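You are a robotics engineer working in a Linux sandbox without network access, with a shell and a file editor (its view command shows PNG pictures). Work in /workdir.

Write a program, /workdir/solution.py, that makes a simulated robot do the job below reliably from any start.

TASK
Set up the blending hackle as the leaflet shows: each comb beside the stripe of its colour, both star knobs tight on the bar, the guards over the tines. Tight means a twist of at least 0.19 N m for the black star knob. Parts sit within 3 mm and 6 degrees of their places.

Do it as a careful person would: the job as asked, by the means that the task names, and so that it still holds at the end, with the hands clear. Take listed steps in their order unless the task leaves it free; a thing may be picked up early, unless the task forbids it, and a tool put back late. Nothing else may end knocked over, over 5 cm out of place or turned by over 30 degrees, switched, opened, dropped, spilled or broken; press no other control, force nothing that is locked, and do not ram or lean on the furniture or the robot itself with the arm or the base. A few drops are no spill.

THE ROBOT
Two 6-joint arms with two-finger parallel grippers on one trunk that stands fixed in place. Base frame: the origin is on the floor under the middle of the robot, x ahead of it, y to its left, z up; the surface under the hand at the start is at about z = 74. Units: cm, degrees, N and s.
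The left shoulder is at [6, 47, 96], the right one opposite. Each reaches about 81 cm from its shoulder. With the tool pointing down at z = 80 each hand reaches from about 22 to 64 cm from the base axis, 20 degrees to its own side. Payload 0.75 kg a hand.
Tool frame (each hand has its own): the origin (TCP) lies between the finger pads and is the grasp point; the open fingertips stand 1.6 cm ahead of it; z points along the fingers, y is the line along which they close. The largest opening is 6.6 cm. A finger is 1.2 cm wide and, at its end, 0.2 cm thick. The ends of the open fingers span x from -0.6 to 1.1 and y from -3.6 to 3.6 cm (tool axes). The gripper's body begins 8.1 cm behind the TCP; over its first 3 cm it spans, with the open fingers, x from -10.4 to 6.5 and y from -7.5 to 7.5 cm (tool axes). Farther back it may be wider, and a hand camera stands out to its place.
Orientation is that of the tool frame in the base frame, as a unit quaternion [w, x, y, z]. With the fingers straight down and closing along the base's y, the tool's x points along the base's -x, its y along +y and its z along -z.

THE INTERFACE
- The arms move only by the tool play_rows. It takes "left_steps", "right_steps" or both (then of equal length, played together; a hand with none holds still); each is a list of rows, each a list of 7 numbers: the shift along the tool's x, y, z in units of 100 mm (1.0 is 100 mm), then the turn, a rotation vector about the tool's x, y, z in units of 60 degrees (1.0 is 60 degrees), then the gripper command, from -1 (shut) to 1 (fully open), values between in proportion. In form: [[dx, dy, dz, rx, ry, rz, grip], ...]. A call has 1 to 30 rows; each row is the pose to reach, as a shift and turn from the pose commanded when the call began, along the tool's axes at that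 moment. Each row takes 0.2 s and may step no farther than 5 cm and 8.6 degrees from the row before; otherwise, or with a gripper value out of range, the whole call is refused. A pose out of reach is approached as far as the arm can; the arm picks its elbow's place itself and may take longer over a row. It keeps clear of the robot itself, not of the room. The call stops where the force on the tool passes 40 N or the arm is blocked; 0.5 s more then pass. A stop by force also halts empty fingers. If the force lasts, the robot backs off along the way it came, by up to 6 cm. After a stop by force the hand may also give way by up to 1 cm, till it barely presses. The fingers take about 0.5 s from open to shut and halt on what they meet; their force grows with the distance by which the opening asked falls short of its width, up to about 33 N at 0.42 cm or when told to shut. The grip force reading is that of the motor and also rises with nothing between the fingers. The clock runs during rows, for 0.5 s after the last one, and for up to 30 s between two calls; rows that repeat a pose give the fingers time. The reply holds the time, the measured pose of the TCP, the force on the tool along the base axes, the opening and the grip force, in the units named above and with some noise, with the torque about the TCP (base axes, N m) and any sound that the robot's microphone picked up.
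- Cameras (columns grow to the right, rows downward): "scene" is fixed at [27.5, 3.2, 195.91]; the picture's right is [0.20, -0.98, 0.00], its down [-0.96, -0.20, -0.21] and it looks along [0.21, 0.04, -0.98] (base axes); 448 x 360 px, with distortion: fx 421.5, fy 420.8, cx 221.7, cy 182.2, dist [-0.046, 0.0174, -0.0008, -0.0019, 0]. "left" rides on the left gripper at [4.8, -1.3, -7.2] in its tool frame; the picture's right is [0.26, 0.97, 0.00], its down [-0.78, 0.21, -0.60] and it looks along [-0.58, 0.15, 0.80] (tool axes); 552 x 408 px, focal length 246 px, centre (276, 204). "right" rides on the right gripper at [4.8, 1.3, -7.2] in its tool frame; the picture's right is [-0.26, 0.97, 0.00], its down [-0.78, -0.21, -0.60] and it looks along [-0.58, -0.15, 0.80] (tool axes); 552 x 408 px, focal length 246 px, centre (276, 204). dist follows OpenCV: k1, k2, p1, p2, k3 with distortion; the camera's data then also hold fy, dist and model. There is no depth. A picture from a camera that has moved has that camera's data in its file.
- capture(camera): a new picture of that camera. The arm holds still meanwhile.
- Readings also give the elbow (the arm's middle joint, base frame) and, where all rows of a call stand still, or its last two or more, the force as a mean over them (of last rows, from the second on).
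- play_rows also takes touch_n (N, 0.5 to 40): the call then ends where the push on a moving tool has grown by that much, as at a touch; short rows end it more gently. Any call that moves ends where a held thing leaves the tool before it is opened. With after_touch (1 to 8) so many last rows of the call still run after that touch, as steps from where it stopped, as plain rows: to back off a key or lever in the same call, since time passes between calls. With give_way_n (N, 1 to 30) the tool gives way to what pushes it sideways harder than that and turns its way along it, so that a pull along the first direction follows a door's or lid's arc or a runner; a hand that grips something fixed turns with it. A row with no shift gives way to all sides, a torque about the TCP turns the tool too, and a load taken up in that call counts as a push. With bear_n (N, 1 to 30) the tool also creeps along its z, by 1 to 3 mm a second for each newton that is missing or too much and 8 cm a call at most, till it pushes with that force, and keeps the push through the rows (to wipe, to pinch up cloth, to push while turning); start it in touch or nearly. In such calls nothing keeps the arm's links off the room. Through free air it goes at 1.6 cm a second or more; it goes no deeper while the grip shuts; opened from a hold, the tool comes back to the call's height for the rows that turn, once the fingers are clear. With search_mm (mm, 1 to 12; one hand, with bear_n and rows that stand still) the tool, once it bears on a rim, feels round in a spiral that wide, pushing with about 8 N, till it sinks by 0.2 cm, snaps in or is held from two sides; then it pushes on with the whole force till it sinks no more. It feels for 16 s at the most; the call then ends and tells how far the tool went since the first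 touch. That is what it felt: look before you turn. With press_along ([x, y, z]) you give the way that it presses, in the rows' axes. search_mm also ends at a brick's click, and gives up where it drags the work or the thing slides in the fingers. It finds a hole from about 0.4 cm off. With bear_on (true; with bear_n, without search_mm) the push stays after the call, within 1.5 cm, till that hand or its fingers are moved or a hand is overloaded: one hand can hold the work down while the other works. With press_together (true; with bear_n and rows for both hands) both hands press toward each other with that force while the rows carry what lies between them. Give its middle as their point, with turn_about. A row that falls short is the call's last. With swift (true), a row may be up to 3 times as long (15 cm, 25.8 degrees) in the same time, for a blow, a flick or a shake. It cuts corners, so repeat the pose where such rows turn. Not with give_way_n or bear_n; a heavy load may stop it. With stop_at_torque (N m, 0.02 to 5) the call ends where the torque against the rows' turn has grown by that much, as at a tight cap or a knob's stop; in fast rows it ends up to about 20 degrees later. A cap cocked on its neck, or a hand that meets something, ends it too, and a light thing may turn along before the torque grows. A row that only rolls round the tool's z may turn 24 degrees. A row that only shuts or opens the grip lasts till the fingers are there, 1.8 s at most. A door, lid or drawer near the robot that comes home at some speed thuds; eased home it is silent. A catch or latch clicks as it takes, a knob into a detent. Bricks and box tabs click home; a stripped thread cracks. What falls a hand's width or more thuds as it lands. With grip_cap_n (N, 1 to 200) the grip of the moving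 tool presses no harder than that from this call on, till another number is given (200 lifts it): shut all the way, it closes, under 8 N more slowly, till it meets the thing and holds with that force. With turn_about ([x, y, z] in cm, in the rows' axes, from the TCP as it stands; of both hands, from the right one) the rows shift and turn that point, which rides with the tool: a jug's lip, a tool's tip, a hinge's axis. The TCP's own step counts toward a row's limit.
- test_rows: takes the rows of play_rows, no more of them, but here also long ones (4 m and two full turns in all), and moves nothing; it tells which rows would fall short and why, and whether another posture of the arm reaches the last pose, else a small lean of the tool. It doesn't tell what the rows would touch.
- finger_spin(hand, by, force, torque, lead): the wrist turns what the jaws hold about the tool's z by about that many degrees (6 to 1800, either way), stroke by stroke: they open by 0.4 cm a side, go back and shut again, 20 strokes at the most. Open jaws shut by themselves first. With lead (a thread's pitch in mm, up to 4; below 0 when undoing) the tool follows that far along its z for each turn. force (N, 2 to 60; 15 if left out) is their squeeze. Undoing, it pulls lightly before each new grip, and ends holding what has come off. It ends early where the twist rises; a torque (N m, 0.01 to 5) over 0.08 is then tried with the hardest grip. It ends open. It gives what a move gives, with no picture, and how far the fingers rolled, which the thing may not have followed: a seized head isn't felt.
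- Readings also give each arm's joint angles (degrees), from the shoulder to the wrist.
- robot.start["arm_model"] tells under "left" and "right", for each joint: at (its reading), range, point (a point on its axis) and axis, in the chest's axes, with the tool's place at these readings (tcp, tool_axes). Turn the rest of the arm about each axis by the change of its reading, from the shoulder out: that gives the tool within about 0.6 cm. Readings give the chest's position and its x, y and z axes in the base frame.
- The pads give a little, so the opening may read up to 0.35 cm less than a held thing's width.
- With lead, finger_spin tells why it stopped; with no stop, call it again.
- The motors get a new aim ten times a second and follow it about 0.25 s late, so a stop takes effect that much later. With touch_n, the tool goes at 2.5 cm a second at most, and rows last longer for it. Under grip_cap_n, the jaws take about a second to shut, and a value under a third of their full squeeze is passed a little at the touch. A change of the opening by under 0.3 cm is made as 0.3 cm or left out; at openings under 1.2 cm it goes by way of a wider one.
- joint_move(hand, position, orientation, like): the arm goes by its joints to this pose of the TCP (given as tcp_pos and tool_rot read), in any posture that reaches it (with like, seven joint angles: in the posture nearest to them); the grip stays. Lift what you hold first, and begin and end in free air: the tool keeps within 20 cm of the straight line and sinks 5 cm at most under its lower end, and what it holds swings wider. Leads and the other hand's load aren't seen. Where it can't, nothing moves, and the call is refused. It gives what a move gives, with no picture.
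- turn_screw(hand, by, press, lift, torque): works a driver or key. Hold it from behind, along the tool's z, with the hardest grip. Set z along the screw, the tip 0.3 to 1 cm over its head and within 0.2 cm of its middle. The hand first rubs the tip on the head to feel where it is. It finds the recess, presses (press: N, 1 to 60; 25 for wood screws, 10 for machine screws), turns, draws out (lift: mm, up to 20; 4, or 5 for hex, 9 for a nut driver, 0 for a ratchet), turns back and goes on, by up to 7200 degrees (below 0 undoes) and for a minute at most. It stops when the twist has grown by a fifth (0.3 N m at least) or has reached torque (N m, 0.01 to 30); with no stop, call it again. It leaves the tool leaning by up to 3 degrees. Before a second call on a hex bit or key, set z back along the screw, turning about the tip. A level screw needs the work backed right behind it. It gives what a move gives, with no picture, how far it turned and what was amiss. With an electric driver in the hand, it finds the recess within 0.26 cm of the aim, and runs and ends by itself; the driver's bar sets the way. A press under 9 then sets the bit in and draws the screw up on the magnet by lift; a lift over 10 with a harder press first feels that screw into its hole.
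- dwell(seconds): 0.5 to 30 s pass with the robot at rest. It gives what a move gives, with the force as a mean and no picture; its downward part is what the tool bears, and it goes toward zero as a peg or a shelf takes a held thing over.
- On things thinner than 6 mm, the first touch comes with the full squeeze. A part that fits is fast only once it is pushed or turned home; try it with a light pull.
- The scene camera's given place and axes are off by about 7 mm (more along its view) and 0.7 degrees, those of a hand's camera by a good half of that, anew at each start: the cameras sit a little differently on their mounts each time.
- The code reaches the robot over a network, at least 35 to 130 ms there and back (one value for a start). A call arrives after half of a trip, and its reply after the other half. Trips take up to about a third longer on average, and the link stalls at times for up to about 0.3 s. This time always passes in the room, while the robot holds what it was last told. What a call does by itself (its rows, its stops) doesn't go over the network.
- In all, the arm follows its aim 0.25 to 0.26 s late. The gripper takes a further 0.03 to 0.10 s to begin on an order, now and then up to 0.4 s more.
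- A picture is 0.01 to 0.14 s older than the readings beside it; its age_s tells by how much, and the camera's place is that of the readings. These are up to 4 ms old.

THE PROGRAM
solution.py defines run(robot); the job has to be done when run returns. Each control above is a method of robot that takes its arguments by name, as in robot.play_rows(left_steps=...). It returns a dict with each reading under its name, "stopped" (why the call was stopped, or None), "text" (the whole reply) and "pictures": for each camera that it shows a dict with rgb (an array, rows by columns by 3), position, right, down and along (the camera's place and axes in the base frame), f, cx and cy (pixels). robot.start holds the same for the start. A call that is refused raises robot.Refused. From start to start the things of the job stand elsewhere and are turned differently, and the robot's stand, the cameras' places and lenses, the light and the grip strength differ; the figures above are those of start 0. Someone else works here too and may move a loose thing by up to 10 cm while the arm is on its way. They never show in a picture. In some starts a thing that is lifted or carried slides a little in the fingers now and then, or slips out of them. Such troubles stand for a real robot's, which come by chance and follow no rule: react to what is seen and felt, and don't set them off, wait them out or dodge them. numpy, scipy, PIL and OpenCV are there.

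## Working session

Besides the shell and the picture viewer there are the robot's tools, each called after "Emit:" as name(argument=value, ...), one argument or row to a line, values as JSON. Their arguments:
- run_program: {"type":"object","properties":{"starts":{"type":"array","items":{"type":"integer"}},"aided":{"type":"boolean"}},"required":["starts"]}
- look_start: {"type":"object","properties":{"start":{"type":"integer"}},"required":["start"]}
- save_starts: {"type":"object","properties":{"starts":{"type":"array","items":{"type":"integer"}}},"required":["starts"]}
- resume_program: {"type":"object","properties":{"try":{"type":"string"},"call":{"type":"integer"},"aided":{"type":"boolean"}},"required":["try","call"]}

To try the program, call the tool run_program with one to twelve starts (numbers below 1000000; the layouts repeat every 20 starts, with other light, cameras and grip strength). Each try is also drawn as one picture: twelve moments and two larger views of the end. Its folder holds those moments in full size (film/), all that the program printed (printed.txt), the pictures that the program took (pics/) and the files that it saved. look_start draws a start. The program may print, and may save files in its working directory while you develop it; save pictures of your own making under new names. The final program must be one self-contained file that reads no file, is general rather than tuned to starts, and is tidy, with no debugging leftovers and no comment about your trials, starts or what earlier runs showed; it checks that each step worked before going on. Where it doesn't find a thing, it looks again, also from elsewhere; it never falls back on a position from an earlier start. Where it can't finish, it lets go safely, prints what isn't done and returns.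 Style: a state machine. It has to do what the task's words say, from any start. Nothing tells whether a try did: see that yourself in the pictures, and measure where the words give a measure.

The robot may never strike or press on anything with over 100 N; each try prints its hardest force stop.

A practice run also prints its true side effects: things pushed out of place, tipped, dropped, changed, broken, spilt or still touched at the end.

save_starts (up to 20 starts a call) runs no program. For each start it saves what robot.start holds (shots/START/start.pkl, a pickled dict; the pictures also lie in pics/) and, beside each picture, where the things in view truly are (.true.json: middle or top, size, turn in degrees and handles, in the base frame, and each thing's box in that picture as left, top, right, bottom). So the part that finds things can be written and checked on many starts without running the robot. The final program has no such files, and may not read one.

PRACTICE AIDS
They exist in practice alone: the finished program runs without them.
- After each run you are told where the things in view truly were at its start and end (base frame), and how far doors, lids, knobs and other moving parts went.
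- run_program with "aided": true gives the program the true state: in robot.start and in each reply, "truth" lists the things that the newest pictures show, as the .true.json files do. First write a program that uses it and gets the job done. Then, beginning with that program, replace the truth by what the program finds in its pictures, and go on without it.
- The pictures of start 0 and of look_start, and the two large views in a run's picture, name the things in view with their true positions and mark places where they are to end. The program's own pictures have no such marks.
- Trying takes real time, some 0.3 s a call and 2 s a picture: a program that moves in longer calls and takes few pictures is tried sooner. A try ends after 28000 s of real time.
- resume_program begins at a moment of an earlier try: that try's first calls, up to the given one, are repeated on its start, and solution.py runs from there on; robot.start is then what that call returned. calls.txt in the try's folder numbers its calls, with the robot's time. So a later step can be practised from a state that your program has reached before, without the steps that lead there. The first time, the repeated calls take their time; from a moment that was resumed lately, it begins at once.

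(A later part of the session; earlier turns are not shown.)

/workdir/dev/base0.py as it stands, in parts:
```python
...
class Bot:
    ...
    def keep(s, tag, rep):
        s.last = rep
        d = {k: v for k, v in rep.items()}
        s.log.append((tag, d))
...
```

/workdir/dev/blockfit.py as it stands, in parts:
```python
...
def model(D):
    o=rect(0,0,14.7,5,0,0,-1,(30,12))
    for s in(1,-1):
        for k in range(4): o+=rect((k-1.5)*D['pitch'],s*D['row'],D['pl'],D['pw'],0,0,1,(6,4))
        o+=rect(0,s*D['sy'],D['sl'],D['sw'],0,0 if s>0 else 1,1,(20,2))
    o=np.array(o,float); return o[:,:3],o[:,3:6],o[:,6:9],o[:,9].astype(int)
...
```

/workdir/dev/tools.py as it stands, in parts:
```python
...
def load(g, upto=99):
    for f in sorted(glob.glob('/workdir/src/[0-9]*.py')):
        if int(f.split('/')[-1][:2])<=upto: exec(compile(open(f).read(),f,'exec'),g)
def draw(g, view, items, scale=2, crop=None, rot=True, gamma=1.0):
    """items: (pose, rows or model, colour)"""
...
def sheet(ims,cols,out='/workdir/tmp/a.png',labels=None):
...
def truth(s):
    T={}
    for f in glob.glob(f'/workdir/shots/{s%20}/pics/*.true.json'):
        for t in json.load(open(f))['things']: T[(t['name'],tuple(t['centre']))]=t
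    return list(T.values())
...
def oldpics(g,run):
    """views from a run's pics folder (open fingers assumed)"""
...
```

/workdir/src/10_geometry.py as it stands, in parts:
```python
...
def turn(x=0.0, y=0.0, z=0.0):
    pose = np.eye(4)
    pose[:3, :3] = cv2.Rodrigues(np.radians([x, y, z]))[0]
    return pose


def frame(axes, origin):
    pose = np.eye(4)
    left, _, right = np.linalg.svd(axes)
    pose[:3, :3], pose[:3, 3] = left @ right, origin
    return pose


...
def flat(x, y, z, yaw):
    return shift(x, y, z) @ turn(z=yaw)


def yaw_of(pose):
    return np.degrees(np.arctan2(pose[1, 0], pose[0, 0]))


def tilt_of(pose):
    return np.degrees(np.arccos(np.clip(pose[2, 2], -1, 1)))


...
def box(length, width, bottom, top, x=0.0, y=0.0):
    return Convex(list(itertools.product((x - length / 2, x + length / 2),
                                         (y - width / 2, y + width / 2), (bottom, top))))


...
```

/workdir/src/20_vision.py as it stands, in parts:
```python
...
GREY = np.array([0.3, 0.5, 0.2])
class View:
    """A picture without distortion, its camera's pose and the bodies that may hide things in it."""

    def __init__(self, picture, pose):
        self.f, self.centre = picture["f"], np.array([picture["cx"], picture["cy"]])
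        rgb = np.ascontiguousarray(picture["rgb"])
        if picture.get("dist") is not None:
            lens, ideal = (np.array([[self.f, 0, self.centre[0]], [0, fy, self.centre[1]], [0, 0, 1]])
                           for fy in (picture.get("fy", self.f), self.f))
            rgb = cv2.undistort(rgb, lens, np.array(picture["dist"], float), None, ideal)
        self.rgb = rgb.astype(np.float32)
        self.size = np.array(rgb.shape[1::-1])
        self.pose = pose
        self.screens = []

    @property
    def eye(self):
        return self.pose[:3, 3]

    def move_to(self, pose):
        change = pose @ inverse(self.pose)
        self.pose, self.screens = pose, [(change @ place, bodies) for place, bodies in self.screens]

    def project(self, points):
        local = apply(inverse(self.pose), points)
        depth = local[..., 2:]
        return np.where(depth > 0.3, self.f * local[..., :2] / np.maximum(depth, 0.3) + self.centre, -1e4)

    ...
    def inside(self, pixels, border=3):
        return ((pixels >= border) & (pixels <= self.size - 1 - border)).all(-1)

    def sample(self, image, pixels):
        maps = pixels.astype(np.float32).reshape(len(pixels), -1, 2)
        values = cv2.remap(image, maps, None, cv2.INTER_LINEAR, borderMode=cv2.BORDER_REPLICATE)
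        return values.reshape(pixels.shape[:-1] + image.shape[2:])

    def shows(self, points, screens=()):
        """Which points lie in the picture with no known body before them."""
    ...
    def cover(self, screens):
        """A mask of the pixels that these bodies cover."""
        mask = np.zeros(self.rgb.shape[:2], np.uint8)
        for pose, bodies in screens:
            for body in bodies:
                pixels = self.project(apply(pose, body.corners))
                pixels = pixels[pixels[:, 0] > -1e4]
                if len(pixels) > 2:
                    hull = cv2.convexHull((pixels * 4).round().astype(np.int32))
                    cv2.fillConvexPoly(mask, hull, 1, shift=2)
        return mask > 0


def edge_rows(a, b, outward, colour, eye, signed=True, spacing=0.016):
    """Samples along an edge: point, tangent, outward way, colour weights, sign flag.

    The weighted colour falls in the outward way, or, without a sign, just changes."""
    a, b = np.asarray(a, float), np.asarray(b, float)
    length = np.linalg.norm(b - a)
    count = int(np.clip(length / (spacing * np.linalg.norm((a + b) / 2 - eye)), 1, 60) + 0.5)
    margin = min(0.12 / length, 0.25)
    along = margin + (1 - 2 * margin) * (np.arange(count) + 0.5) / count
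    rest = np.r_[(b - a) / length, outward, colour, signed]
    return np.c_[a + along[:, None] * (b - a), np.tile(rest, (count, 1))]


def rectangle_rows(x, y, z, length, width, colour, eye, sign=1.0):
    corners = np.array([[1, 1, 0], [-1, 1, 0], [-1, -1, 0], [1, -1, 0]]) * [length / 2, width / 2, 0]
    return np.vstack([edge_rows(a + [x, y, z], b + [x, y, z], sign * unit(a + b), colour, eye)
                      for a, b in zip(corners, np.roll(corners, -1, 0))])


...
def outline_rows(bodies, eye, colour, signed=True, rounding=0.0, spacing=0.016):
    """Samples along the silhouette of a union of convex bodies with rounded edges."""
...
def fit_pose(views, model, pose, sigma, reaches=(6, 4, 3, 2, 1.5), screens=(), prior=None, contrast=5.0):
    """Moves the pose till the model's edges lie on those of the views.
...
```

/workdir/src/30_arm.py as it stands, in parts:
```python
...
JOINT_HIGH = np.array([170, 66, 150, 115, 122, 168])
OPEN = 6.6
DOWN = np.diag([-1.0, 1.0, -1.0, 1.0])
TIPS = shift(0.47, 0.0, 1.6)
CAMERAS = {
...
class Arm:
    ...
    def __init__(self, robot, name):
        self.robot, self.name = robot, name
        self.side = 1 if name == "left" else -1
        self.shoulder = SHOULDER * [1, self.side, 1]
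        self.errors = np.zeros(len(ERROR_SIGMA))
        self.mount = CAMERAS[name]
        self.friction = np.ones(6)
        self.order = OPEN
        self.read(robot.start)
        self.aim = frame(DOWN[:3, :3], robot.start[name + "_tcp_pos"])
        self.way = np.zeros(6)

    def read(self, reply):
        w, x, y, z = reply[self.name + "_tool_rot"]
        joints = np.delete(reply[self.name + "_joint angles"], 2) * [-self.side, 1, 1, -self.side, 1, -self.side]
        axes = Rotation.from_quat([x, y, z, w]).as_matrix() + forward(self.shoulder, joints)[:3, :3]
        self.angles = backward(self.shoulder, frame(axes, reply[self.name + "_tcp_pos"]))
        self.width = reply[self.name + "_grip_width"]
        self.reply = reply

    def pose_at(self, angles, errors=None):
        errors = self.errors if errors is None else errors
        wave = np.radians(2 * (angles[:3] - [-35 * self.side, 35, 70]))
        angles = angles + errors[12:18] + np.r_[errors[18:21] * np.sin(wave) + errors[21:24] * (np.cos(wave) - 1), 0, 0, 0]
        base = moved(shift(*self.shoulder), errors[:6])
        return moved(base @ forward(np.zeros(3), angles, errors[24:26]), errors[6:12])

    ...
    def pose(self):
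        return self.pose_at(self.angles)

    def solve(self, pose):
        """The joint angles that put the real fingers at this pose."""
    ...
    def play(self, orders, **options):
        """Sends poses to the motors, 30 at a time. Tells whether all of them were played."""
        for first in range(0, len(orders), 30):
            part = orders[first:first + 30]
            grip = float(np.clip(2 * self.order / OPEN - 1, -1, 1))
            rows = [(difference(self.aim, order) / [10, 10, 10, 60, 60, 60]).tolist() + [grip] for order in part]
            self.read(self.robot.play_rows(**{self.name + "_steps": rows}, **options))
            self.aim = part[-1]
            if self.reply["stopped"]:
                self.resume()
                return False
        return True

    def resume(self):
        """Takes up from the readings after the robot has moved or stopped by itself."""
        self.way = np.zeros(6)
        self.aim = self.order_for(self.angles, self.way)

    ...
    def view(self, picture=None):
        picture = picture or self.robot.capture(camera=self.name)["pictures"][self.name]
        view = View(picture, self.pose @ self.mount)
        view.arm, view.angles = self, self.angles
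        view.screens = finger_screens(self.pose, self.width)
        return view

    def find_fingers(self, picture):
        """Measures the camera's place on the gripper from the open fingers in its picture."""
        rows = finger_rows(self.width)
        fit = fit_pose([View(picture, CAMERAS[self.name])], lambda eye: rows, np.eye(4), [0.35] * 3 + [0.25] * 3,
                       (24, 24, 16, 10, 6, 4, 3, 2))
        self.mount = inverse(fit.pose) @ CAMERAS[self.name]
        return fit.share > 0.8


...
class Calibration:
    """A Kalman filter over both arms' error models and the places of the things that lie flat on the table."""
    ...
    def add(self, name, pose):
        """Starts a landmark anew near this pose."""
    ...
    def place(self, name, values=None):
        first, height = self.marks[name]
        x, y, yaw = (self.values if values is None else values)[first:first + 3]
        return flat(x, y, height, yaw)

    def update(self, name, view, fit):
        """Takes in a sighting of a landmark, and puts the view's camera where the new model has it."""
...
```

View /workdir/tmp/a.png

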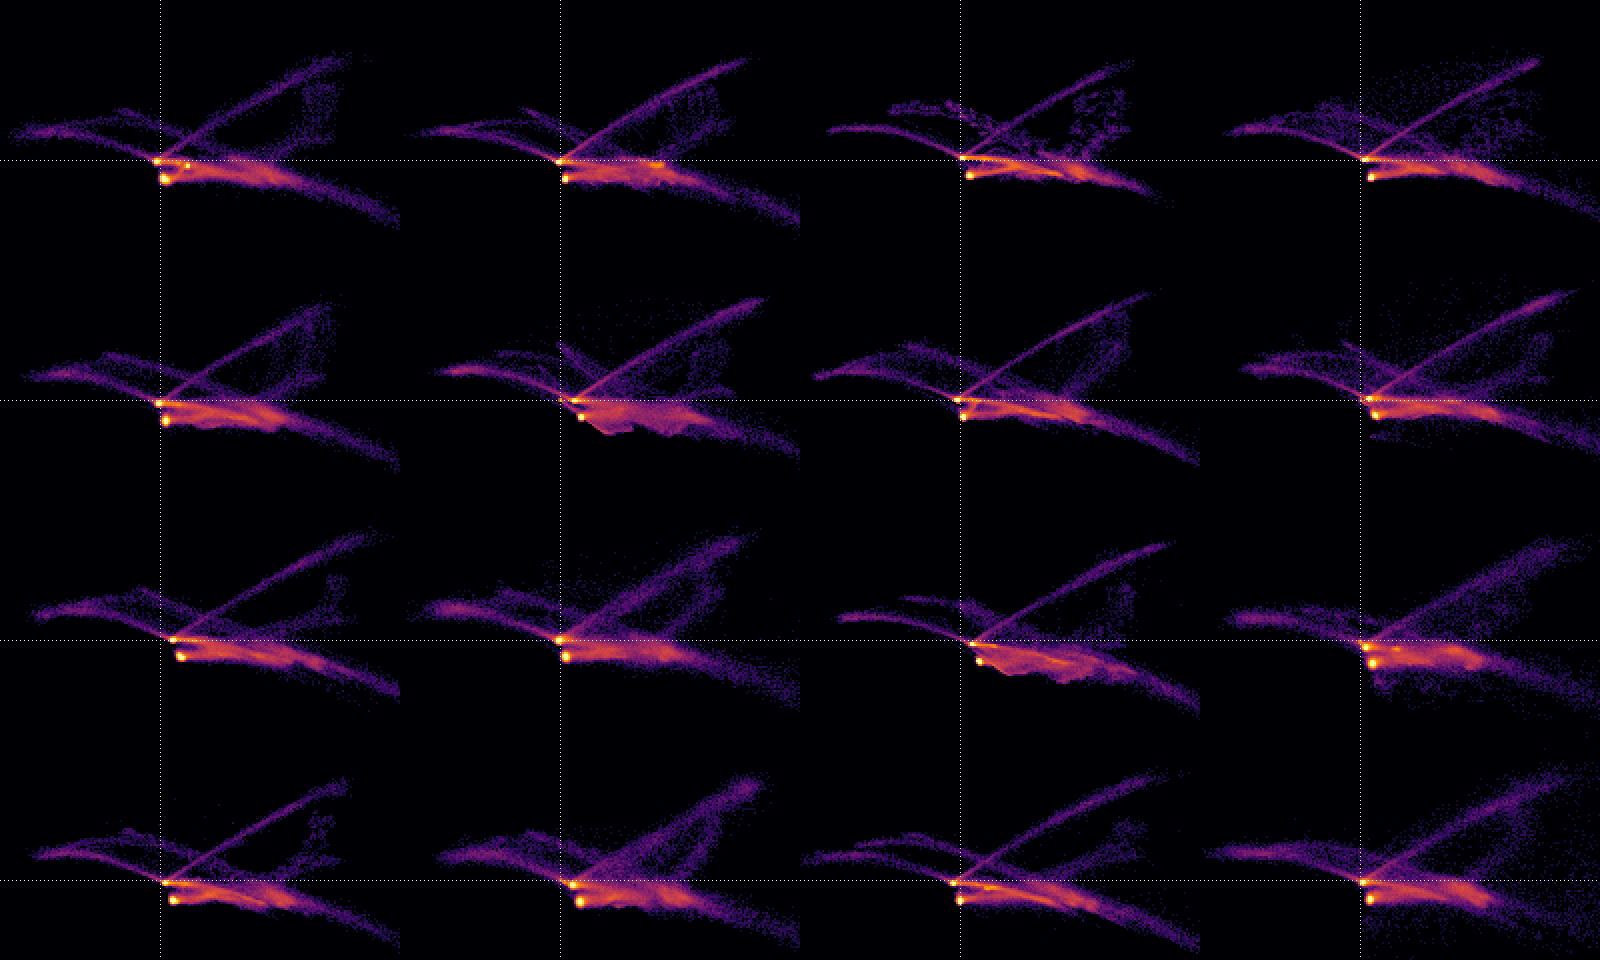

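```bash
cd /workdir; python - <<'EOF'
s=open('src/20_vision.py').read()
s=s.replace('''    def __init__(self, picture, pose):
        self.f''','''    def __init__(self, picture, pose, gains=1.0):
        self.f''').replace("self.rgb = rgb.astype(np.float32)\n","self.rgb = (rgb * gains).astype(np.float32)\n")
s=s.replace('''        self.screens = []

''','''        self.screens = []
        self.shades = {}

''',1)
s=s.replace('''def edge_rows(''','''    def shade(self, name):
        """A map from -1 to 1 of how well each pixel has the named colour."""
        if not self.shades:
            logs = np.log(cv2.GaussianBlur(self.rgb, (0, 0), 0.7) + 8)
            warm, green = logs[..., 0] - logs[..., 2], logs[..., 1] - (logs[..., 0] + logs[..., 2]) / 2
            light = np.exp(logs @ GREY.astype(np.float32))
            red = ramp(green, -0.13, -0.27) * ramp(warm, 0.25, 0.45)
            plain = ramp(np.abs(warm), 0.26, 0.14)
            table = plain * ramp(green, 0.035, 0.065)
            self.shades = {"red": red, "blue": ramp(warm, -0.15, -0.4), "wood": ramp(warm, 0.2, 0.38) * (1 - red),
                           "table": table, "grey": plain - table, "black": ramp(light, 105, 75) * plain,
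                           "light": ramp(light, 40, 280), "free": ~self.cover(self.screens)}
        return 2 * self.shades[name].astype(np.float32) - 1


def ramp(values, none, full):
    return np.clip((values - none) / (full - none), 0, 1)


class Plan:
    """A level grid over the table on which pictures are laid out and shapes are looked for."""

    def __init__(self, low, high, cell):
        self.cell = cell
        self.grid = np.stack(np.meshgrid(*(np.arange(a, b, cell) for a, b in zip(low, high)), indexing="ij"), -1)

    def layer(self, views, shade, *levels):
        """How well the upright column over each cell has the shade; 0 where no view shows it."""
        total, count = 0.0, 0.0
        for view in views:
            values = []
            for z in levels:
                pixels = view.project(np.dstack([self.grid, np.full(self.grid.shape[:2], z)]))
                known = view.inside(pixels, 1) & (view.sample(view.shade("free"), pixels) > 0)
                values.append(np.where(known, view.sample(view.shade(shade), pixels), np.nan))
            values = np.fmin.reduce(values)
            total, count = total + np.nan_to_num(values), count + np.isfinite(values)
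        return (total / np.maximum(count, 1)).astype(np.float32)

    def search(self, layers, yaws, count=1, gap=2.5):
        """The best places (score, x, y, yaw) of a shape: for each layer, rectangles (x, y, length, width, weight)."""
        reach = max(np.hypot(abs(x) + length / 2, abs(y) + width / 2)
                    for _, shape in layers for x, y, length, width, _ in shape)
        steps = np.arange(-int(reach / self.cell) - 1, int(reach / self.cell) + 2) * self.cell
        spots = np.stack(np.meshgrid(steps, steps, indexing="ij"), -1)
        scores = []
        for yaw in yaws:
            u, v = np.moveaxis(spots @ turn(z=yaw)[:2, :2], -1, 0)
            kernels = [sum(weight * ramp(length / 2 - np.abs(u - x), -self.cell / 2, self.cell / 2)
                           * ramp(width / 2 - np.abs(v - y), -self.cell / 2, self.cell / 2)
                           for x, y, length, width, weight in shape) for _, shape in layers]
            scores.append(sum(cv2.filter2D(layer, -1, kernel, borderType=cv2.BORDER_CONSTANT)
                              for (layer, _), kernel in zip(layers, kernels)) / np.abs(kernels).sum())
        best, which, found = np.max(scores, 0), np.argmax(scores, 0), []
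        for _ in range(count):
            cell = np.unravel_index(best.argmax(), best.shape)
            found.append((best[cell], *self.grid[cell], yaws[which[cell]]))
            best[np.linalg.norm(self.grid - self.grid[cell], axis=2) < gap] = -1
        return found


def edge_rows(''',1).replace("return mask > 0\n\n\n    def shade","return mask > 0\n\n    def shade")
open('src/20_vision.py','w').write(s)
s=open('src/30_arm.py').read()
s=s.replace("        self.friction = np.ones(6)\n","        self.gains = np.ones(3)\n        self.friction = np.ones(6)\n").replace("View(picture, self.pose @ self.mount)","View(picture, self.pose @ self.mount, self.gains)")
s=s.replace('''    def find_fingers(''','''    def balance(self, view):
        """Sets the camera's gains so that the table has its usual colour."""
        pixels = view.project(np.dstack([Plan((33, -45), (62, 45), 0.5).grid, np.full((58, 180), TABLE)]))
        colours = view.sample(cv2.blur(view.rgb, (5, 5)), pixels)[view.inside(pixels)] + 1
        logs = np.log(colours)
        warm, green = logs[:, 0] - logs[:, 2], logs[:, 1] - (logs[:, 0] + logs[:, 2]) / 2
        table = (np.abs(warm - 0.08) < 0.2) & (green > 0.06) & (colours[:, 1] > 60)
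        if table.sum() > 200:
            change = np.array([132, 142, 127]) / np.median(colours[table], 0)
            self.gains, view.rgb, view.shades = self.gains * change, view.rgb * change.astype(np.float32), {}

    def find_fingers(''').replace("OPEN = 6.6\n","OPEN = 6.6\nTABLE = 74.0\n")
s=s.replace('''        self.aim = frame(DOWN[:3, :3], robot.start[name + "_tcp_pos"])
        self.way = np.zeros(6)
''','''        self.resume()
''')
open('src/30_arm.py','w').write(s)
EOF
cat > src/40_parts.py <<'EOF'

# ------------------------------------------------------------------ the parts

RED_CHANNEL, GREEN_CHANNEL = np.array([1.0, 0, 0]), np.array([0, 1.0, 0])
WARM = np.array([1.0, 0, -1.0])

# The block's frame: origin in the middle of its top, x along it, the blue stripe towards +y.
BLOCK_TOP, BLOCK_LENGTH, BLOCK_WIDTH = 77.1, 29.4, 10.0
POCKET_X, POCKET_Y, POCKET_DEPTH = (-6.9, -2.3, 2.3, 6.9), 1.77, 1.0
STUD_X, STUD_TOP, STUD_RADIUS = 12.3, 2.6, 0.3
BLOCK_ROWS = [(0, 0, BLOCK_LENGTH, BLOCK_WIDTH, RED_CHANNEL, 1), (0, 3.9, 18, 0.91, RED_CHANNEL, -1),
              (0, -3.9, 18, 0.91, GREEN_CHANNEL, -1),
              *[(x, y, 4.2, 2.0, RED_CHANNEL, -1) for x in POCKET_X for y in (POCKET_Y, -POCKET_Y)]]
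TRAY_TOP, TRAY_FLOOR, TRAY_SIZE, TRAY_RIM = 75.3, 74.6, np.array([34.0, 26.0]), 0.6


def block_model(eye):
    return np.vstack([rectangle_rows(x, y, 0, length, width, colour, eye, sign)
                      for x, y, length, width, colour, sign in BLOCK_ROWS])


def tray_model(eye):
    (length, width), rim = TRAY_SIZE, TRAY_RIM
    outer = outline_rows([box(length, width, TABLE - TRAY_TOP, 0)], eye, WARM)
    rows = [outer]
    for axis, side in itertools.product((0, 1), (1, -1)):
        inward, half = -side * np.eye(3)[axis], np.r_[TRAY_SIZE / 2 - rim, 0]
        middle, along = -inward * half, np.eye(3)[1 - axis] * half
        middle[2] = TRAY_FLOOR - TRAY_TOP if inward @ (eye - middle) > 0 else 0
        rows.append(edge_rows(middle - along, middle + along, inward, WARM, eye))
    return np.vstack(rows)


def search_block(views, low=(22, -26), high=(72, 22)):
    plan = Plan(low, high, 0.4)
    wood = [(0, 0, BLOCK_LENGTH, BLOCK_WIDTH, 1.0), (0, 0, BLOCK_LENGTH + 5, BLOCK_WIDTH + 5, -0.5),
            (0, 3.9, 18, 0.9, -0.5), (0, -3.9, 18, 0.9, -0.5)]
    layers = [(plan.layer(views, "wood", BLOCK_TOP), wood),
              (plan.layer(views, "blue", BLOCK_TOP), [(0, 3.9, 18, 0.9, 5)]),
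              (plan.layer(views, "red", BLOCK_TOP), [(0, -3.9, 18, 0.9, 5)])]
    score, x, y, yaw = plan.search(layers, np.arange(-180, 180, 4))[0]
    return score, flat(x, y, BLOCK_TOP, yaw)


def search_tray(views, side):
    plan = Plan((15, side * 35 - 35), (85, side * 35 + 35), 0.4)
    length, width = TRAY_SIZE
    rim = [(0, 0, length + 0.6, width + 0.6, 2), (0, 0, length - 1.8, width - 1.8, -2)]
    inner = [(0, 0, length - 2, width - 2, 1), (0, 0, length - 7, width - 7, -1)]
    outer = [(0, 0, length + 6, width + 6, 1), (0, 0, length + 1, width + 1, -1)]
    layers = [(plan.layer(views, shade, TRAY_TOP), shape) for shade, shape in
              (("wood", rim), ("grey", inner), ("table", outer))]
    score, x, y, yaw = plan.search(layers, np.arange(-24, 25, 2))[0]
    return score, flat(x, y, TRAY_TOP, yaw)
EOF
cat > tmp/t.py <<'EOF'
import sys,time; sys.path.insert(0,'dev')
from tools import *; load(globals(),40)
ims=[];keep=[]
for s in (0,1,4,7,10,13,14,17):
    arms,V=oldpics(globals(),f'009_start{s}'); cal=Calibration(list(arms.values()))
    T={t['name']:t for t in truth(s)}
    for i in (2,3,4,5,6,7):
        v=V[i]; a=v.arm; v.move_to(a.pose_at(v.angles)@a.mount); v.rgb*=a.gains.astype('f4')
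        if i<4: a.balance(v)
        items=[]; o=[]
        for name,model,sr in(('block',block_model,lambda:search_block([v])),('tray%d'%a.side,tray_model,lambda:search_tray([v],a.side))):
            if (name=='block')==(i in(2,3)): 
                if name=='block' or i in(4,6): continue
            if name!='block' and i in(4,6): continue
            t=time.time(); sc,p=sr(); f=fit_pose([v],model,p,[2,2,2,3,3,4],(10,8,6,4,3,2,1.5))
            if f.share>.5 and f.count>50:
                if name not in cal.marks: cal.add(name,p)
                f.pose=cal.update(name,v,f); keep.append((name,v,f.pose))
            items.append((f.pose,model,(255,0,255))); o.append('%s sc%.2f sh%.2f n%d z%.2f t%.1f S%.0f'%(name,sc,f.share,f.count,f.pose[2,3],tilt_of(f.pose),cal.surprise))
        print(s,i,*o,sep=' | ')
        if s in(1,13): ims.append(draw(globals(),v,items,1))
    print('  ',[(k,cal.place(k)[:2,3].round(1),round(yaw_of(cal.place(k)),1)) for k in cal.marks],T['hackle block']['centre'],T['hackle block']['yaw'])
sheet(ims,3)
EOF
python tmp/t.py | sed 's/np.float64//g; s/array//g'
```

```text
0 | 2 | tray-1 sc0.44 sh0.78 n202 z75.27 t0.5 S1
0 | 3 | tray1 sc0.27 sh0.82 n232 z75.29 t1.2 S8
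0 | 4 | block sc0.48 sh1.00 n329 z77.16 t1.5 S6
0 | 5 | block sc0.11 sh0.42 n15 z76.83 t0.6 S6 | tray1 sc0.45 sh0.76 n188 z75.38 t0.4 S2
0 | 6 | block sc0.44 sh1.00 n304 z77.08 t1.5 S10
0 | 7 | block sc0.04 sh0.26 n7 z78.38 t0.5 S10 | tray-1 sc0.52 sh0.72 n187 z75.31 t0.7 S1
   [('tray-1', ([ 51.7, -32.1]), (-8.6)), ('tray1', ([53. , 35.1]), (-4.4)), ('block', ([55.8, -1.4]), (-7.1))] [55.4, -0.4, 76.8] -6.0
1 | 2 | tray-1 sc0.50 sh0.93 n179 z75.31 t0.2 S0
1 | 3 | tray1 sc0.42 sh1.00 n215 z75.32 t0.5 S1
1 | 4 | block sc0.47 sh0.98 n358 z77.16 t1.2 S3
1 | 5 | block sc0.06 sh0.07 n3 z76.39 t0.4 S3 | tray1 sc0.51 sh0.93 n266 z75.30 t0.2 S1
1 | 6 | block sc0.57 sh0.95 n337 z77.18 t2.1 S4
1 | 7 | block sc0.09 sh0.10 n5 z78.16 t0.7 S4 | tray-1 sc0.58 sh0.96 n264 z75.42 t0.6 S4
   [('tray-1', ([ 42.3, -33.4]), (-6.4)), ('tray1', ([43.4, 33.9]), (4.2)), ('block', ([45.7,  0.7]), (-137.1))] [45.2, 0.8, 76.8] -137.0
4 | 2 | tray-1 sc0.45 sh0.98 n263 z75.31 t0.0 S0
4 | 3 | tray1 sc0.35 sh0.86 n198 z75.31 t0.4 S1
4 | 4 | block sc0.56 sh0.99 n355 z77.05 t1.1 S4
4 | 5 | block sc0.07 sh0.06 n3 z76.79 t0.1 S4 | tray1 sc0.41 sh0.99 n265 z75.44 t0.2 S6
4 | 6 | block sc0.21 sh1.00 n222 z77.08 t0.9 S3
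4 | 7 | block sc0.08 sh0.21 n44 z74.55 t6.1 S3 | tray-1 sc0.35 sh0.90 n249 z75.32 t0.2 S1
   [('tray-1', ([ 48.7, -33.9]), (-6.1)), ('tray1', ([45.9, 32.7]), (-2.5)), ('block', ([52.3,  6. ]), (-13.1))] [51.9, 5.6, 76.8] -14.0
7 | 2 | tray-1 sc0.52 sh0.85 n244 z75.30 t0.4 S2
7 | 3 | tray1 sc0.38 sh0.75 n181 z75.31 t0.6 S2
7 | 4 | block sc0.67 sh0.95 n347 z77.07 t0.5 S1
7 | 5 | block sc0.17 sh1.00 n265 z77.23 t0.8 S4 | tray1 sc0.56 sh0.78 n224 z75.35 t1.1 S4
7 | 6 | block sc0.32 sh1.00 n251 z77.08 t1.4 S6
7 | 7 | block sc0.07 sh0.31 n58 z77.76 t1.8 S6 | tray-1 sc0.54 sh0.98 n286 z75.27 t0.2 S1
   [('tray-1', ([ 47.3, -34.9]), (-0.5)), ('tray1', ([47.3, 36.1]), (-3.6)), ('block', ([51.7,  7.3]), (169.3))] [51.4, 6.8, 76.8] 168.0
10 | 2 | tray-1 sc0.46 sh0.80 n196 z75.37 t1.0 S3
10 | 3 | tray1 sc0.39 sh0.84 n224 z75.33 t0.5 S1
10 | 4 | block sc0.30 sh1.00 n221 z77.13 t0.7 S1
10 | 5 | block sc0.06 sh0.06 n6 z79.21 t2.5 S1 | tray1 sc0.39 sh0.96 n282 z75.33 t0.3 S1
10 | 6 | block sc0.52 sh0.95 n305 z76.94 t1.3 S6
10 | 7 | block sc0.15 sh1.00 n247 z77.12 t0.9 S7 | tray-1 sc0.50 sh0.98 n260 z75.48 t0.8 S4
   [('tray-1', ([ 54.2, -33.5]), (-5.7)), ('tray1', ([52. , 32.4]), (-3.0)), ('block', ([57.8, -4.8]), (19.2))] [56.8, -4.6, 76.8] 20.0
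13 | 2 | tray-1 sc0.47 sh0.69 n206 z75.36 t0.7 S3
13 | 3 | tray1 sc0.21 sh0.50 n114 z75.18 t2.1 S3
13 | 4 | block sc0.09 sh1.00 n286 z77.19 t0.7 S1
13 | 5 | block sc0.05 sh0.09 n10 z79.21 t3.0 S1 | tray1 sc0.39 sh0.93 n258 z75.34 t0.4 S1
13 | 6 | block sc0.61 sh0.94 n329 z77.03 t2.1 S12
13 | 7 | block sc0.16 sh1.00 n283 z77.13 t1.5 S4 | tray-1 sc0.40 sh0.74 n209 z75.68 t1.3 S6
   [('tray-1', ([ 48. , -35.7]), (4.0)), ('block', ([ 48.7, -13.6]), (-179.2)), ('tray1', ([49. , 27.4]), (2.5))] [48.4, -13.9, 76.8] -178.0
14 | 2 | tray-1 sc0.55 sh0.97 n279 z75.31 t0.2 S0
14 | 3 | tray1 sc0.35 sh0.91 n159 z75.34 t0.5 S1
14 | 4 | block sc0.51 sh0.99 n326 z77.07 t1.1 S3
14 | 5 | block sc0.10 sh0.14 n5 z77.19 t0.1 S3 | tray1 sc0.44 sh0.83 n216 z75.44 t0.2 S3
14 | 6 | block sc0.46 sh0.99 n380 z77.13 t1.1 S5
14 | 7 | block sc0.12 sh0.98 n263 z76.95 t0.3 S1 | tray-1 sc0.53 sh1.00 n275 z75.39 t0.5 S2
   [('tray-1', ([ 45.1, -40.3]), (4.5)), ('tray1', ([42.2, 24.9]), (0.8)), ('block', ([45.4, -8.6]), (-45.3))] [45.4, -8.6, 76.8] -45.0
17 | 2 | tray-1 sc0.64 sh0.83 n230 z75.32 t0.4 S1
17 | 3 | tray1 sc0.43 sh0.72 n172 z75.29 t0.3 S0
17 | 4 | block sc0.34 sh1.00 n237 z77.16 t0.8 S1
17 | 5 | block sc0.07 sh0.11 n8 z77.29 t2.2 S1 | tray1 sc0.54 sh0.62 n165 z75.26 t0.3 S3
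17 | 6 | block sc0.60 sh0.99 n330 z76.97 t1.1 S5
17 | 7 | block sc0.53 sh1.00 n266 z76.74 t1.1 S11 | tray-1 sc0.55 sh0.70 n182 z75.62 t1.2 S9
   [('tray-1', ([ 54. , -45.3]), (-11.9)), ('tray1', ([53.3, 27.1]), (3.0)), ('block', ([ 54.3, -10.5]), (48.1))] [53.4, -10.8, 76.8] 49.0
```

```bash
cd /workdir; cat >> dev/tools.py <<'EOF'
def shades(v,rot=True):
    S=lambda n:(v.shade(n)[...,None]+1)/2
    im=S('red')*[255,0,0]+S('blue')*[0,80,255]+S('wood')*[230,170,40]+S('table')*[0,150,0]+S('grey')*[150,150,150]
    im=np.clip(im*(1-S('black'))*(.4+.6*S('free')),0,255).astype('u1'); return im[::-1,::-1].copy() if rot else im
def refine(g,model,P,obs,sigma,reach=2,its=4,prior=None,screens=(),spacing=None):
    """model(P)->model(eye); obs: list of [views,pose]; refines P and the poses"""
    G=type('G',(),g); P=np.array(P,float); n=len(P); P0=P.copy(); prior=np.ones(n)*.3 if prior is None else np.array(prior); pri=[o[1] for o in obs]
    ap,mv,inv=g['apply'],g['moved'],g['inverse']
    for it in range(its):
        H=np.diag(1/prior**2); b0=-(P-P0)/prior**2; sh=[]; rs=[]; ms=[model(P+1e-4*e) for e in np.eye(n)]; m0=model(P)
        for o,p0 in zip(obs,pri):
            sc=o[2] if len(o)>2 else screens
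            f=g['fit_pose'](o[0],m0,o[1],sigma,(reach,reach),sc,prior=p0); o[1]=f.pose; sh.append(f.share); J=[];r=[]
            for v in o[0]:
                eye=ap(inv(f.pose),v.eye); rows=m0(eye); others=[m(eye) for m in ms]
                if len(rows)==0 or any(len(x)!=len(rows) for x in others): continue
                near=[x[np.linalg.norm(x[None,:,:3]-rows[:,None,:3],axis=2).argmin(1)] for x in others]
                k=v.shows(ap(f.pose,rows[:,:3]),sc)
                if not k.any(): continue
                px,nn,off,fo=g['match_edges'](v,f.pose,rows[k],reach,5)
                ch=[v.project(ap(mv(f.pose,1e-4*s),rows[k,:3]))-px for s in np.eye(6)]+[v.project(ap(f.pose,x[k,:3]))-px for x in near]
                J.append(np.einsum('knd,nd->nk',1e4*np.array(ch),nn)[fo]); r.append(off[fo])
            if not J: continue
            J=np.vstack(J); r=np.concatenate(r); w=2/(1+(r/(reach/3))**2); rs.append(r)
            A=J.T@(J*w[:,None]); b=J.T@(w*r); S=np.array(sigma,float); A[:6,:6]+=np.diag(1/S**2); b[:6]-=g['difference'](p0,f.pose)/S**2
            Ai=np.linalg.inv(A[:6,:6]); H=H+A[6:,6:]-A[6:,:6]@Ai@A[:6,6:]; b0=b0+b[6:]-A[6:,:6]@Ai@b[:6]
        P=P+np.linalg.solve(H,b0)
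    print(P.round(3).tolist(),'+-',np.sqrt(np.diag(np.linalg.inv(H))).round(3).tolist(),'share',np.round(np.percentile(sh,[0,25,50]),2),'med %.3f'%np.median(abs(np.concatenate(rs))))
    return P
EOF
cat >> tmp/t.py <<'EOF'
def tm(P):
    def m(eye):
        global TRAY_SIZE,TRAY_RIM,TRAY_FLOOR
        TRAY_SIZE=P[:2]; TRAY_RIM=P[2]; TRAY_FLOOR=P[3]; return tray_model(eye)
    return m
obs=[[[v],p] for n,v,p in keep if n!='block']
P=refine(globals(),tm,[34,26,.6,74.6],obs,[1,1,.2,.5,.5,2])
ims=[]
for k in(3,19,22): 
    v=obs[k][0][0]; ims+=[draw(globals(),v,[(obs[k][1],tm(P),(255,0,255))],2,(*v.project(obs[k][1][:3,3]),276,204))]
b=[(v,p) for n,v,p in keep if n=='block']
for k in(2,14,19): ims.append(shades(b[k][0]))
sheet(ims,3)
EOF
python tmp/t.py | tail -1
```

```text
[33.922, 25.969, 0.523, 74.634] +- [0.032, 0.024, 0.004, 0.012] share [0.75 0.83 0.94] med 0.169
```

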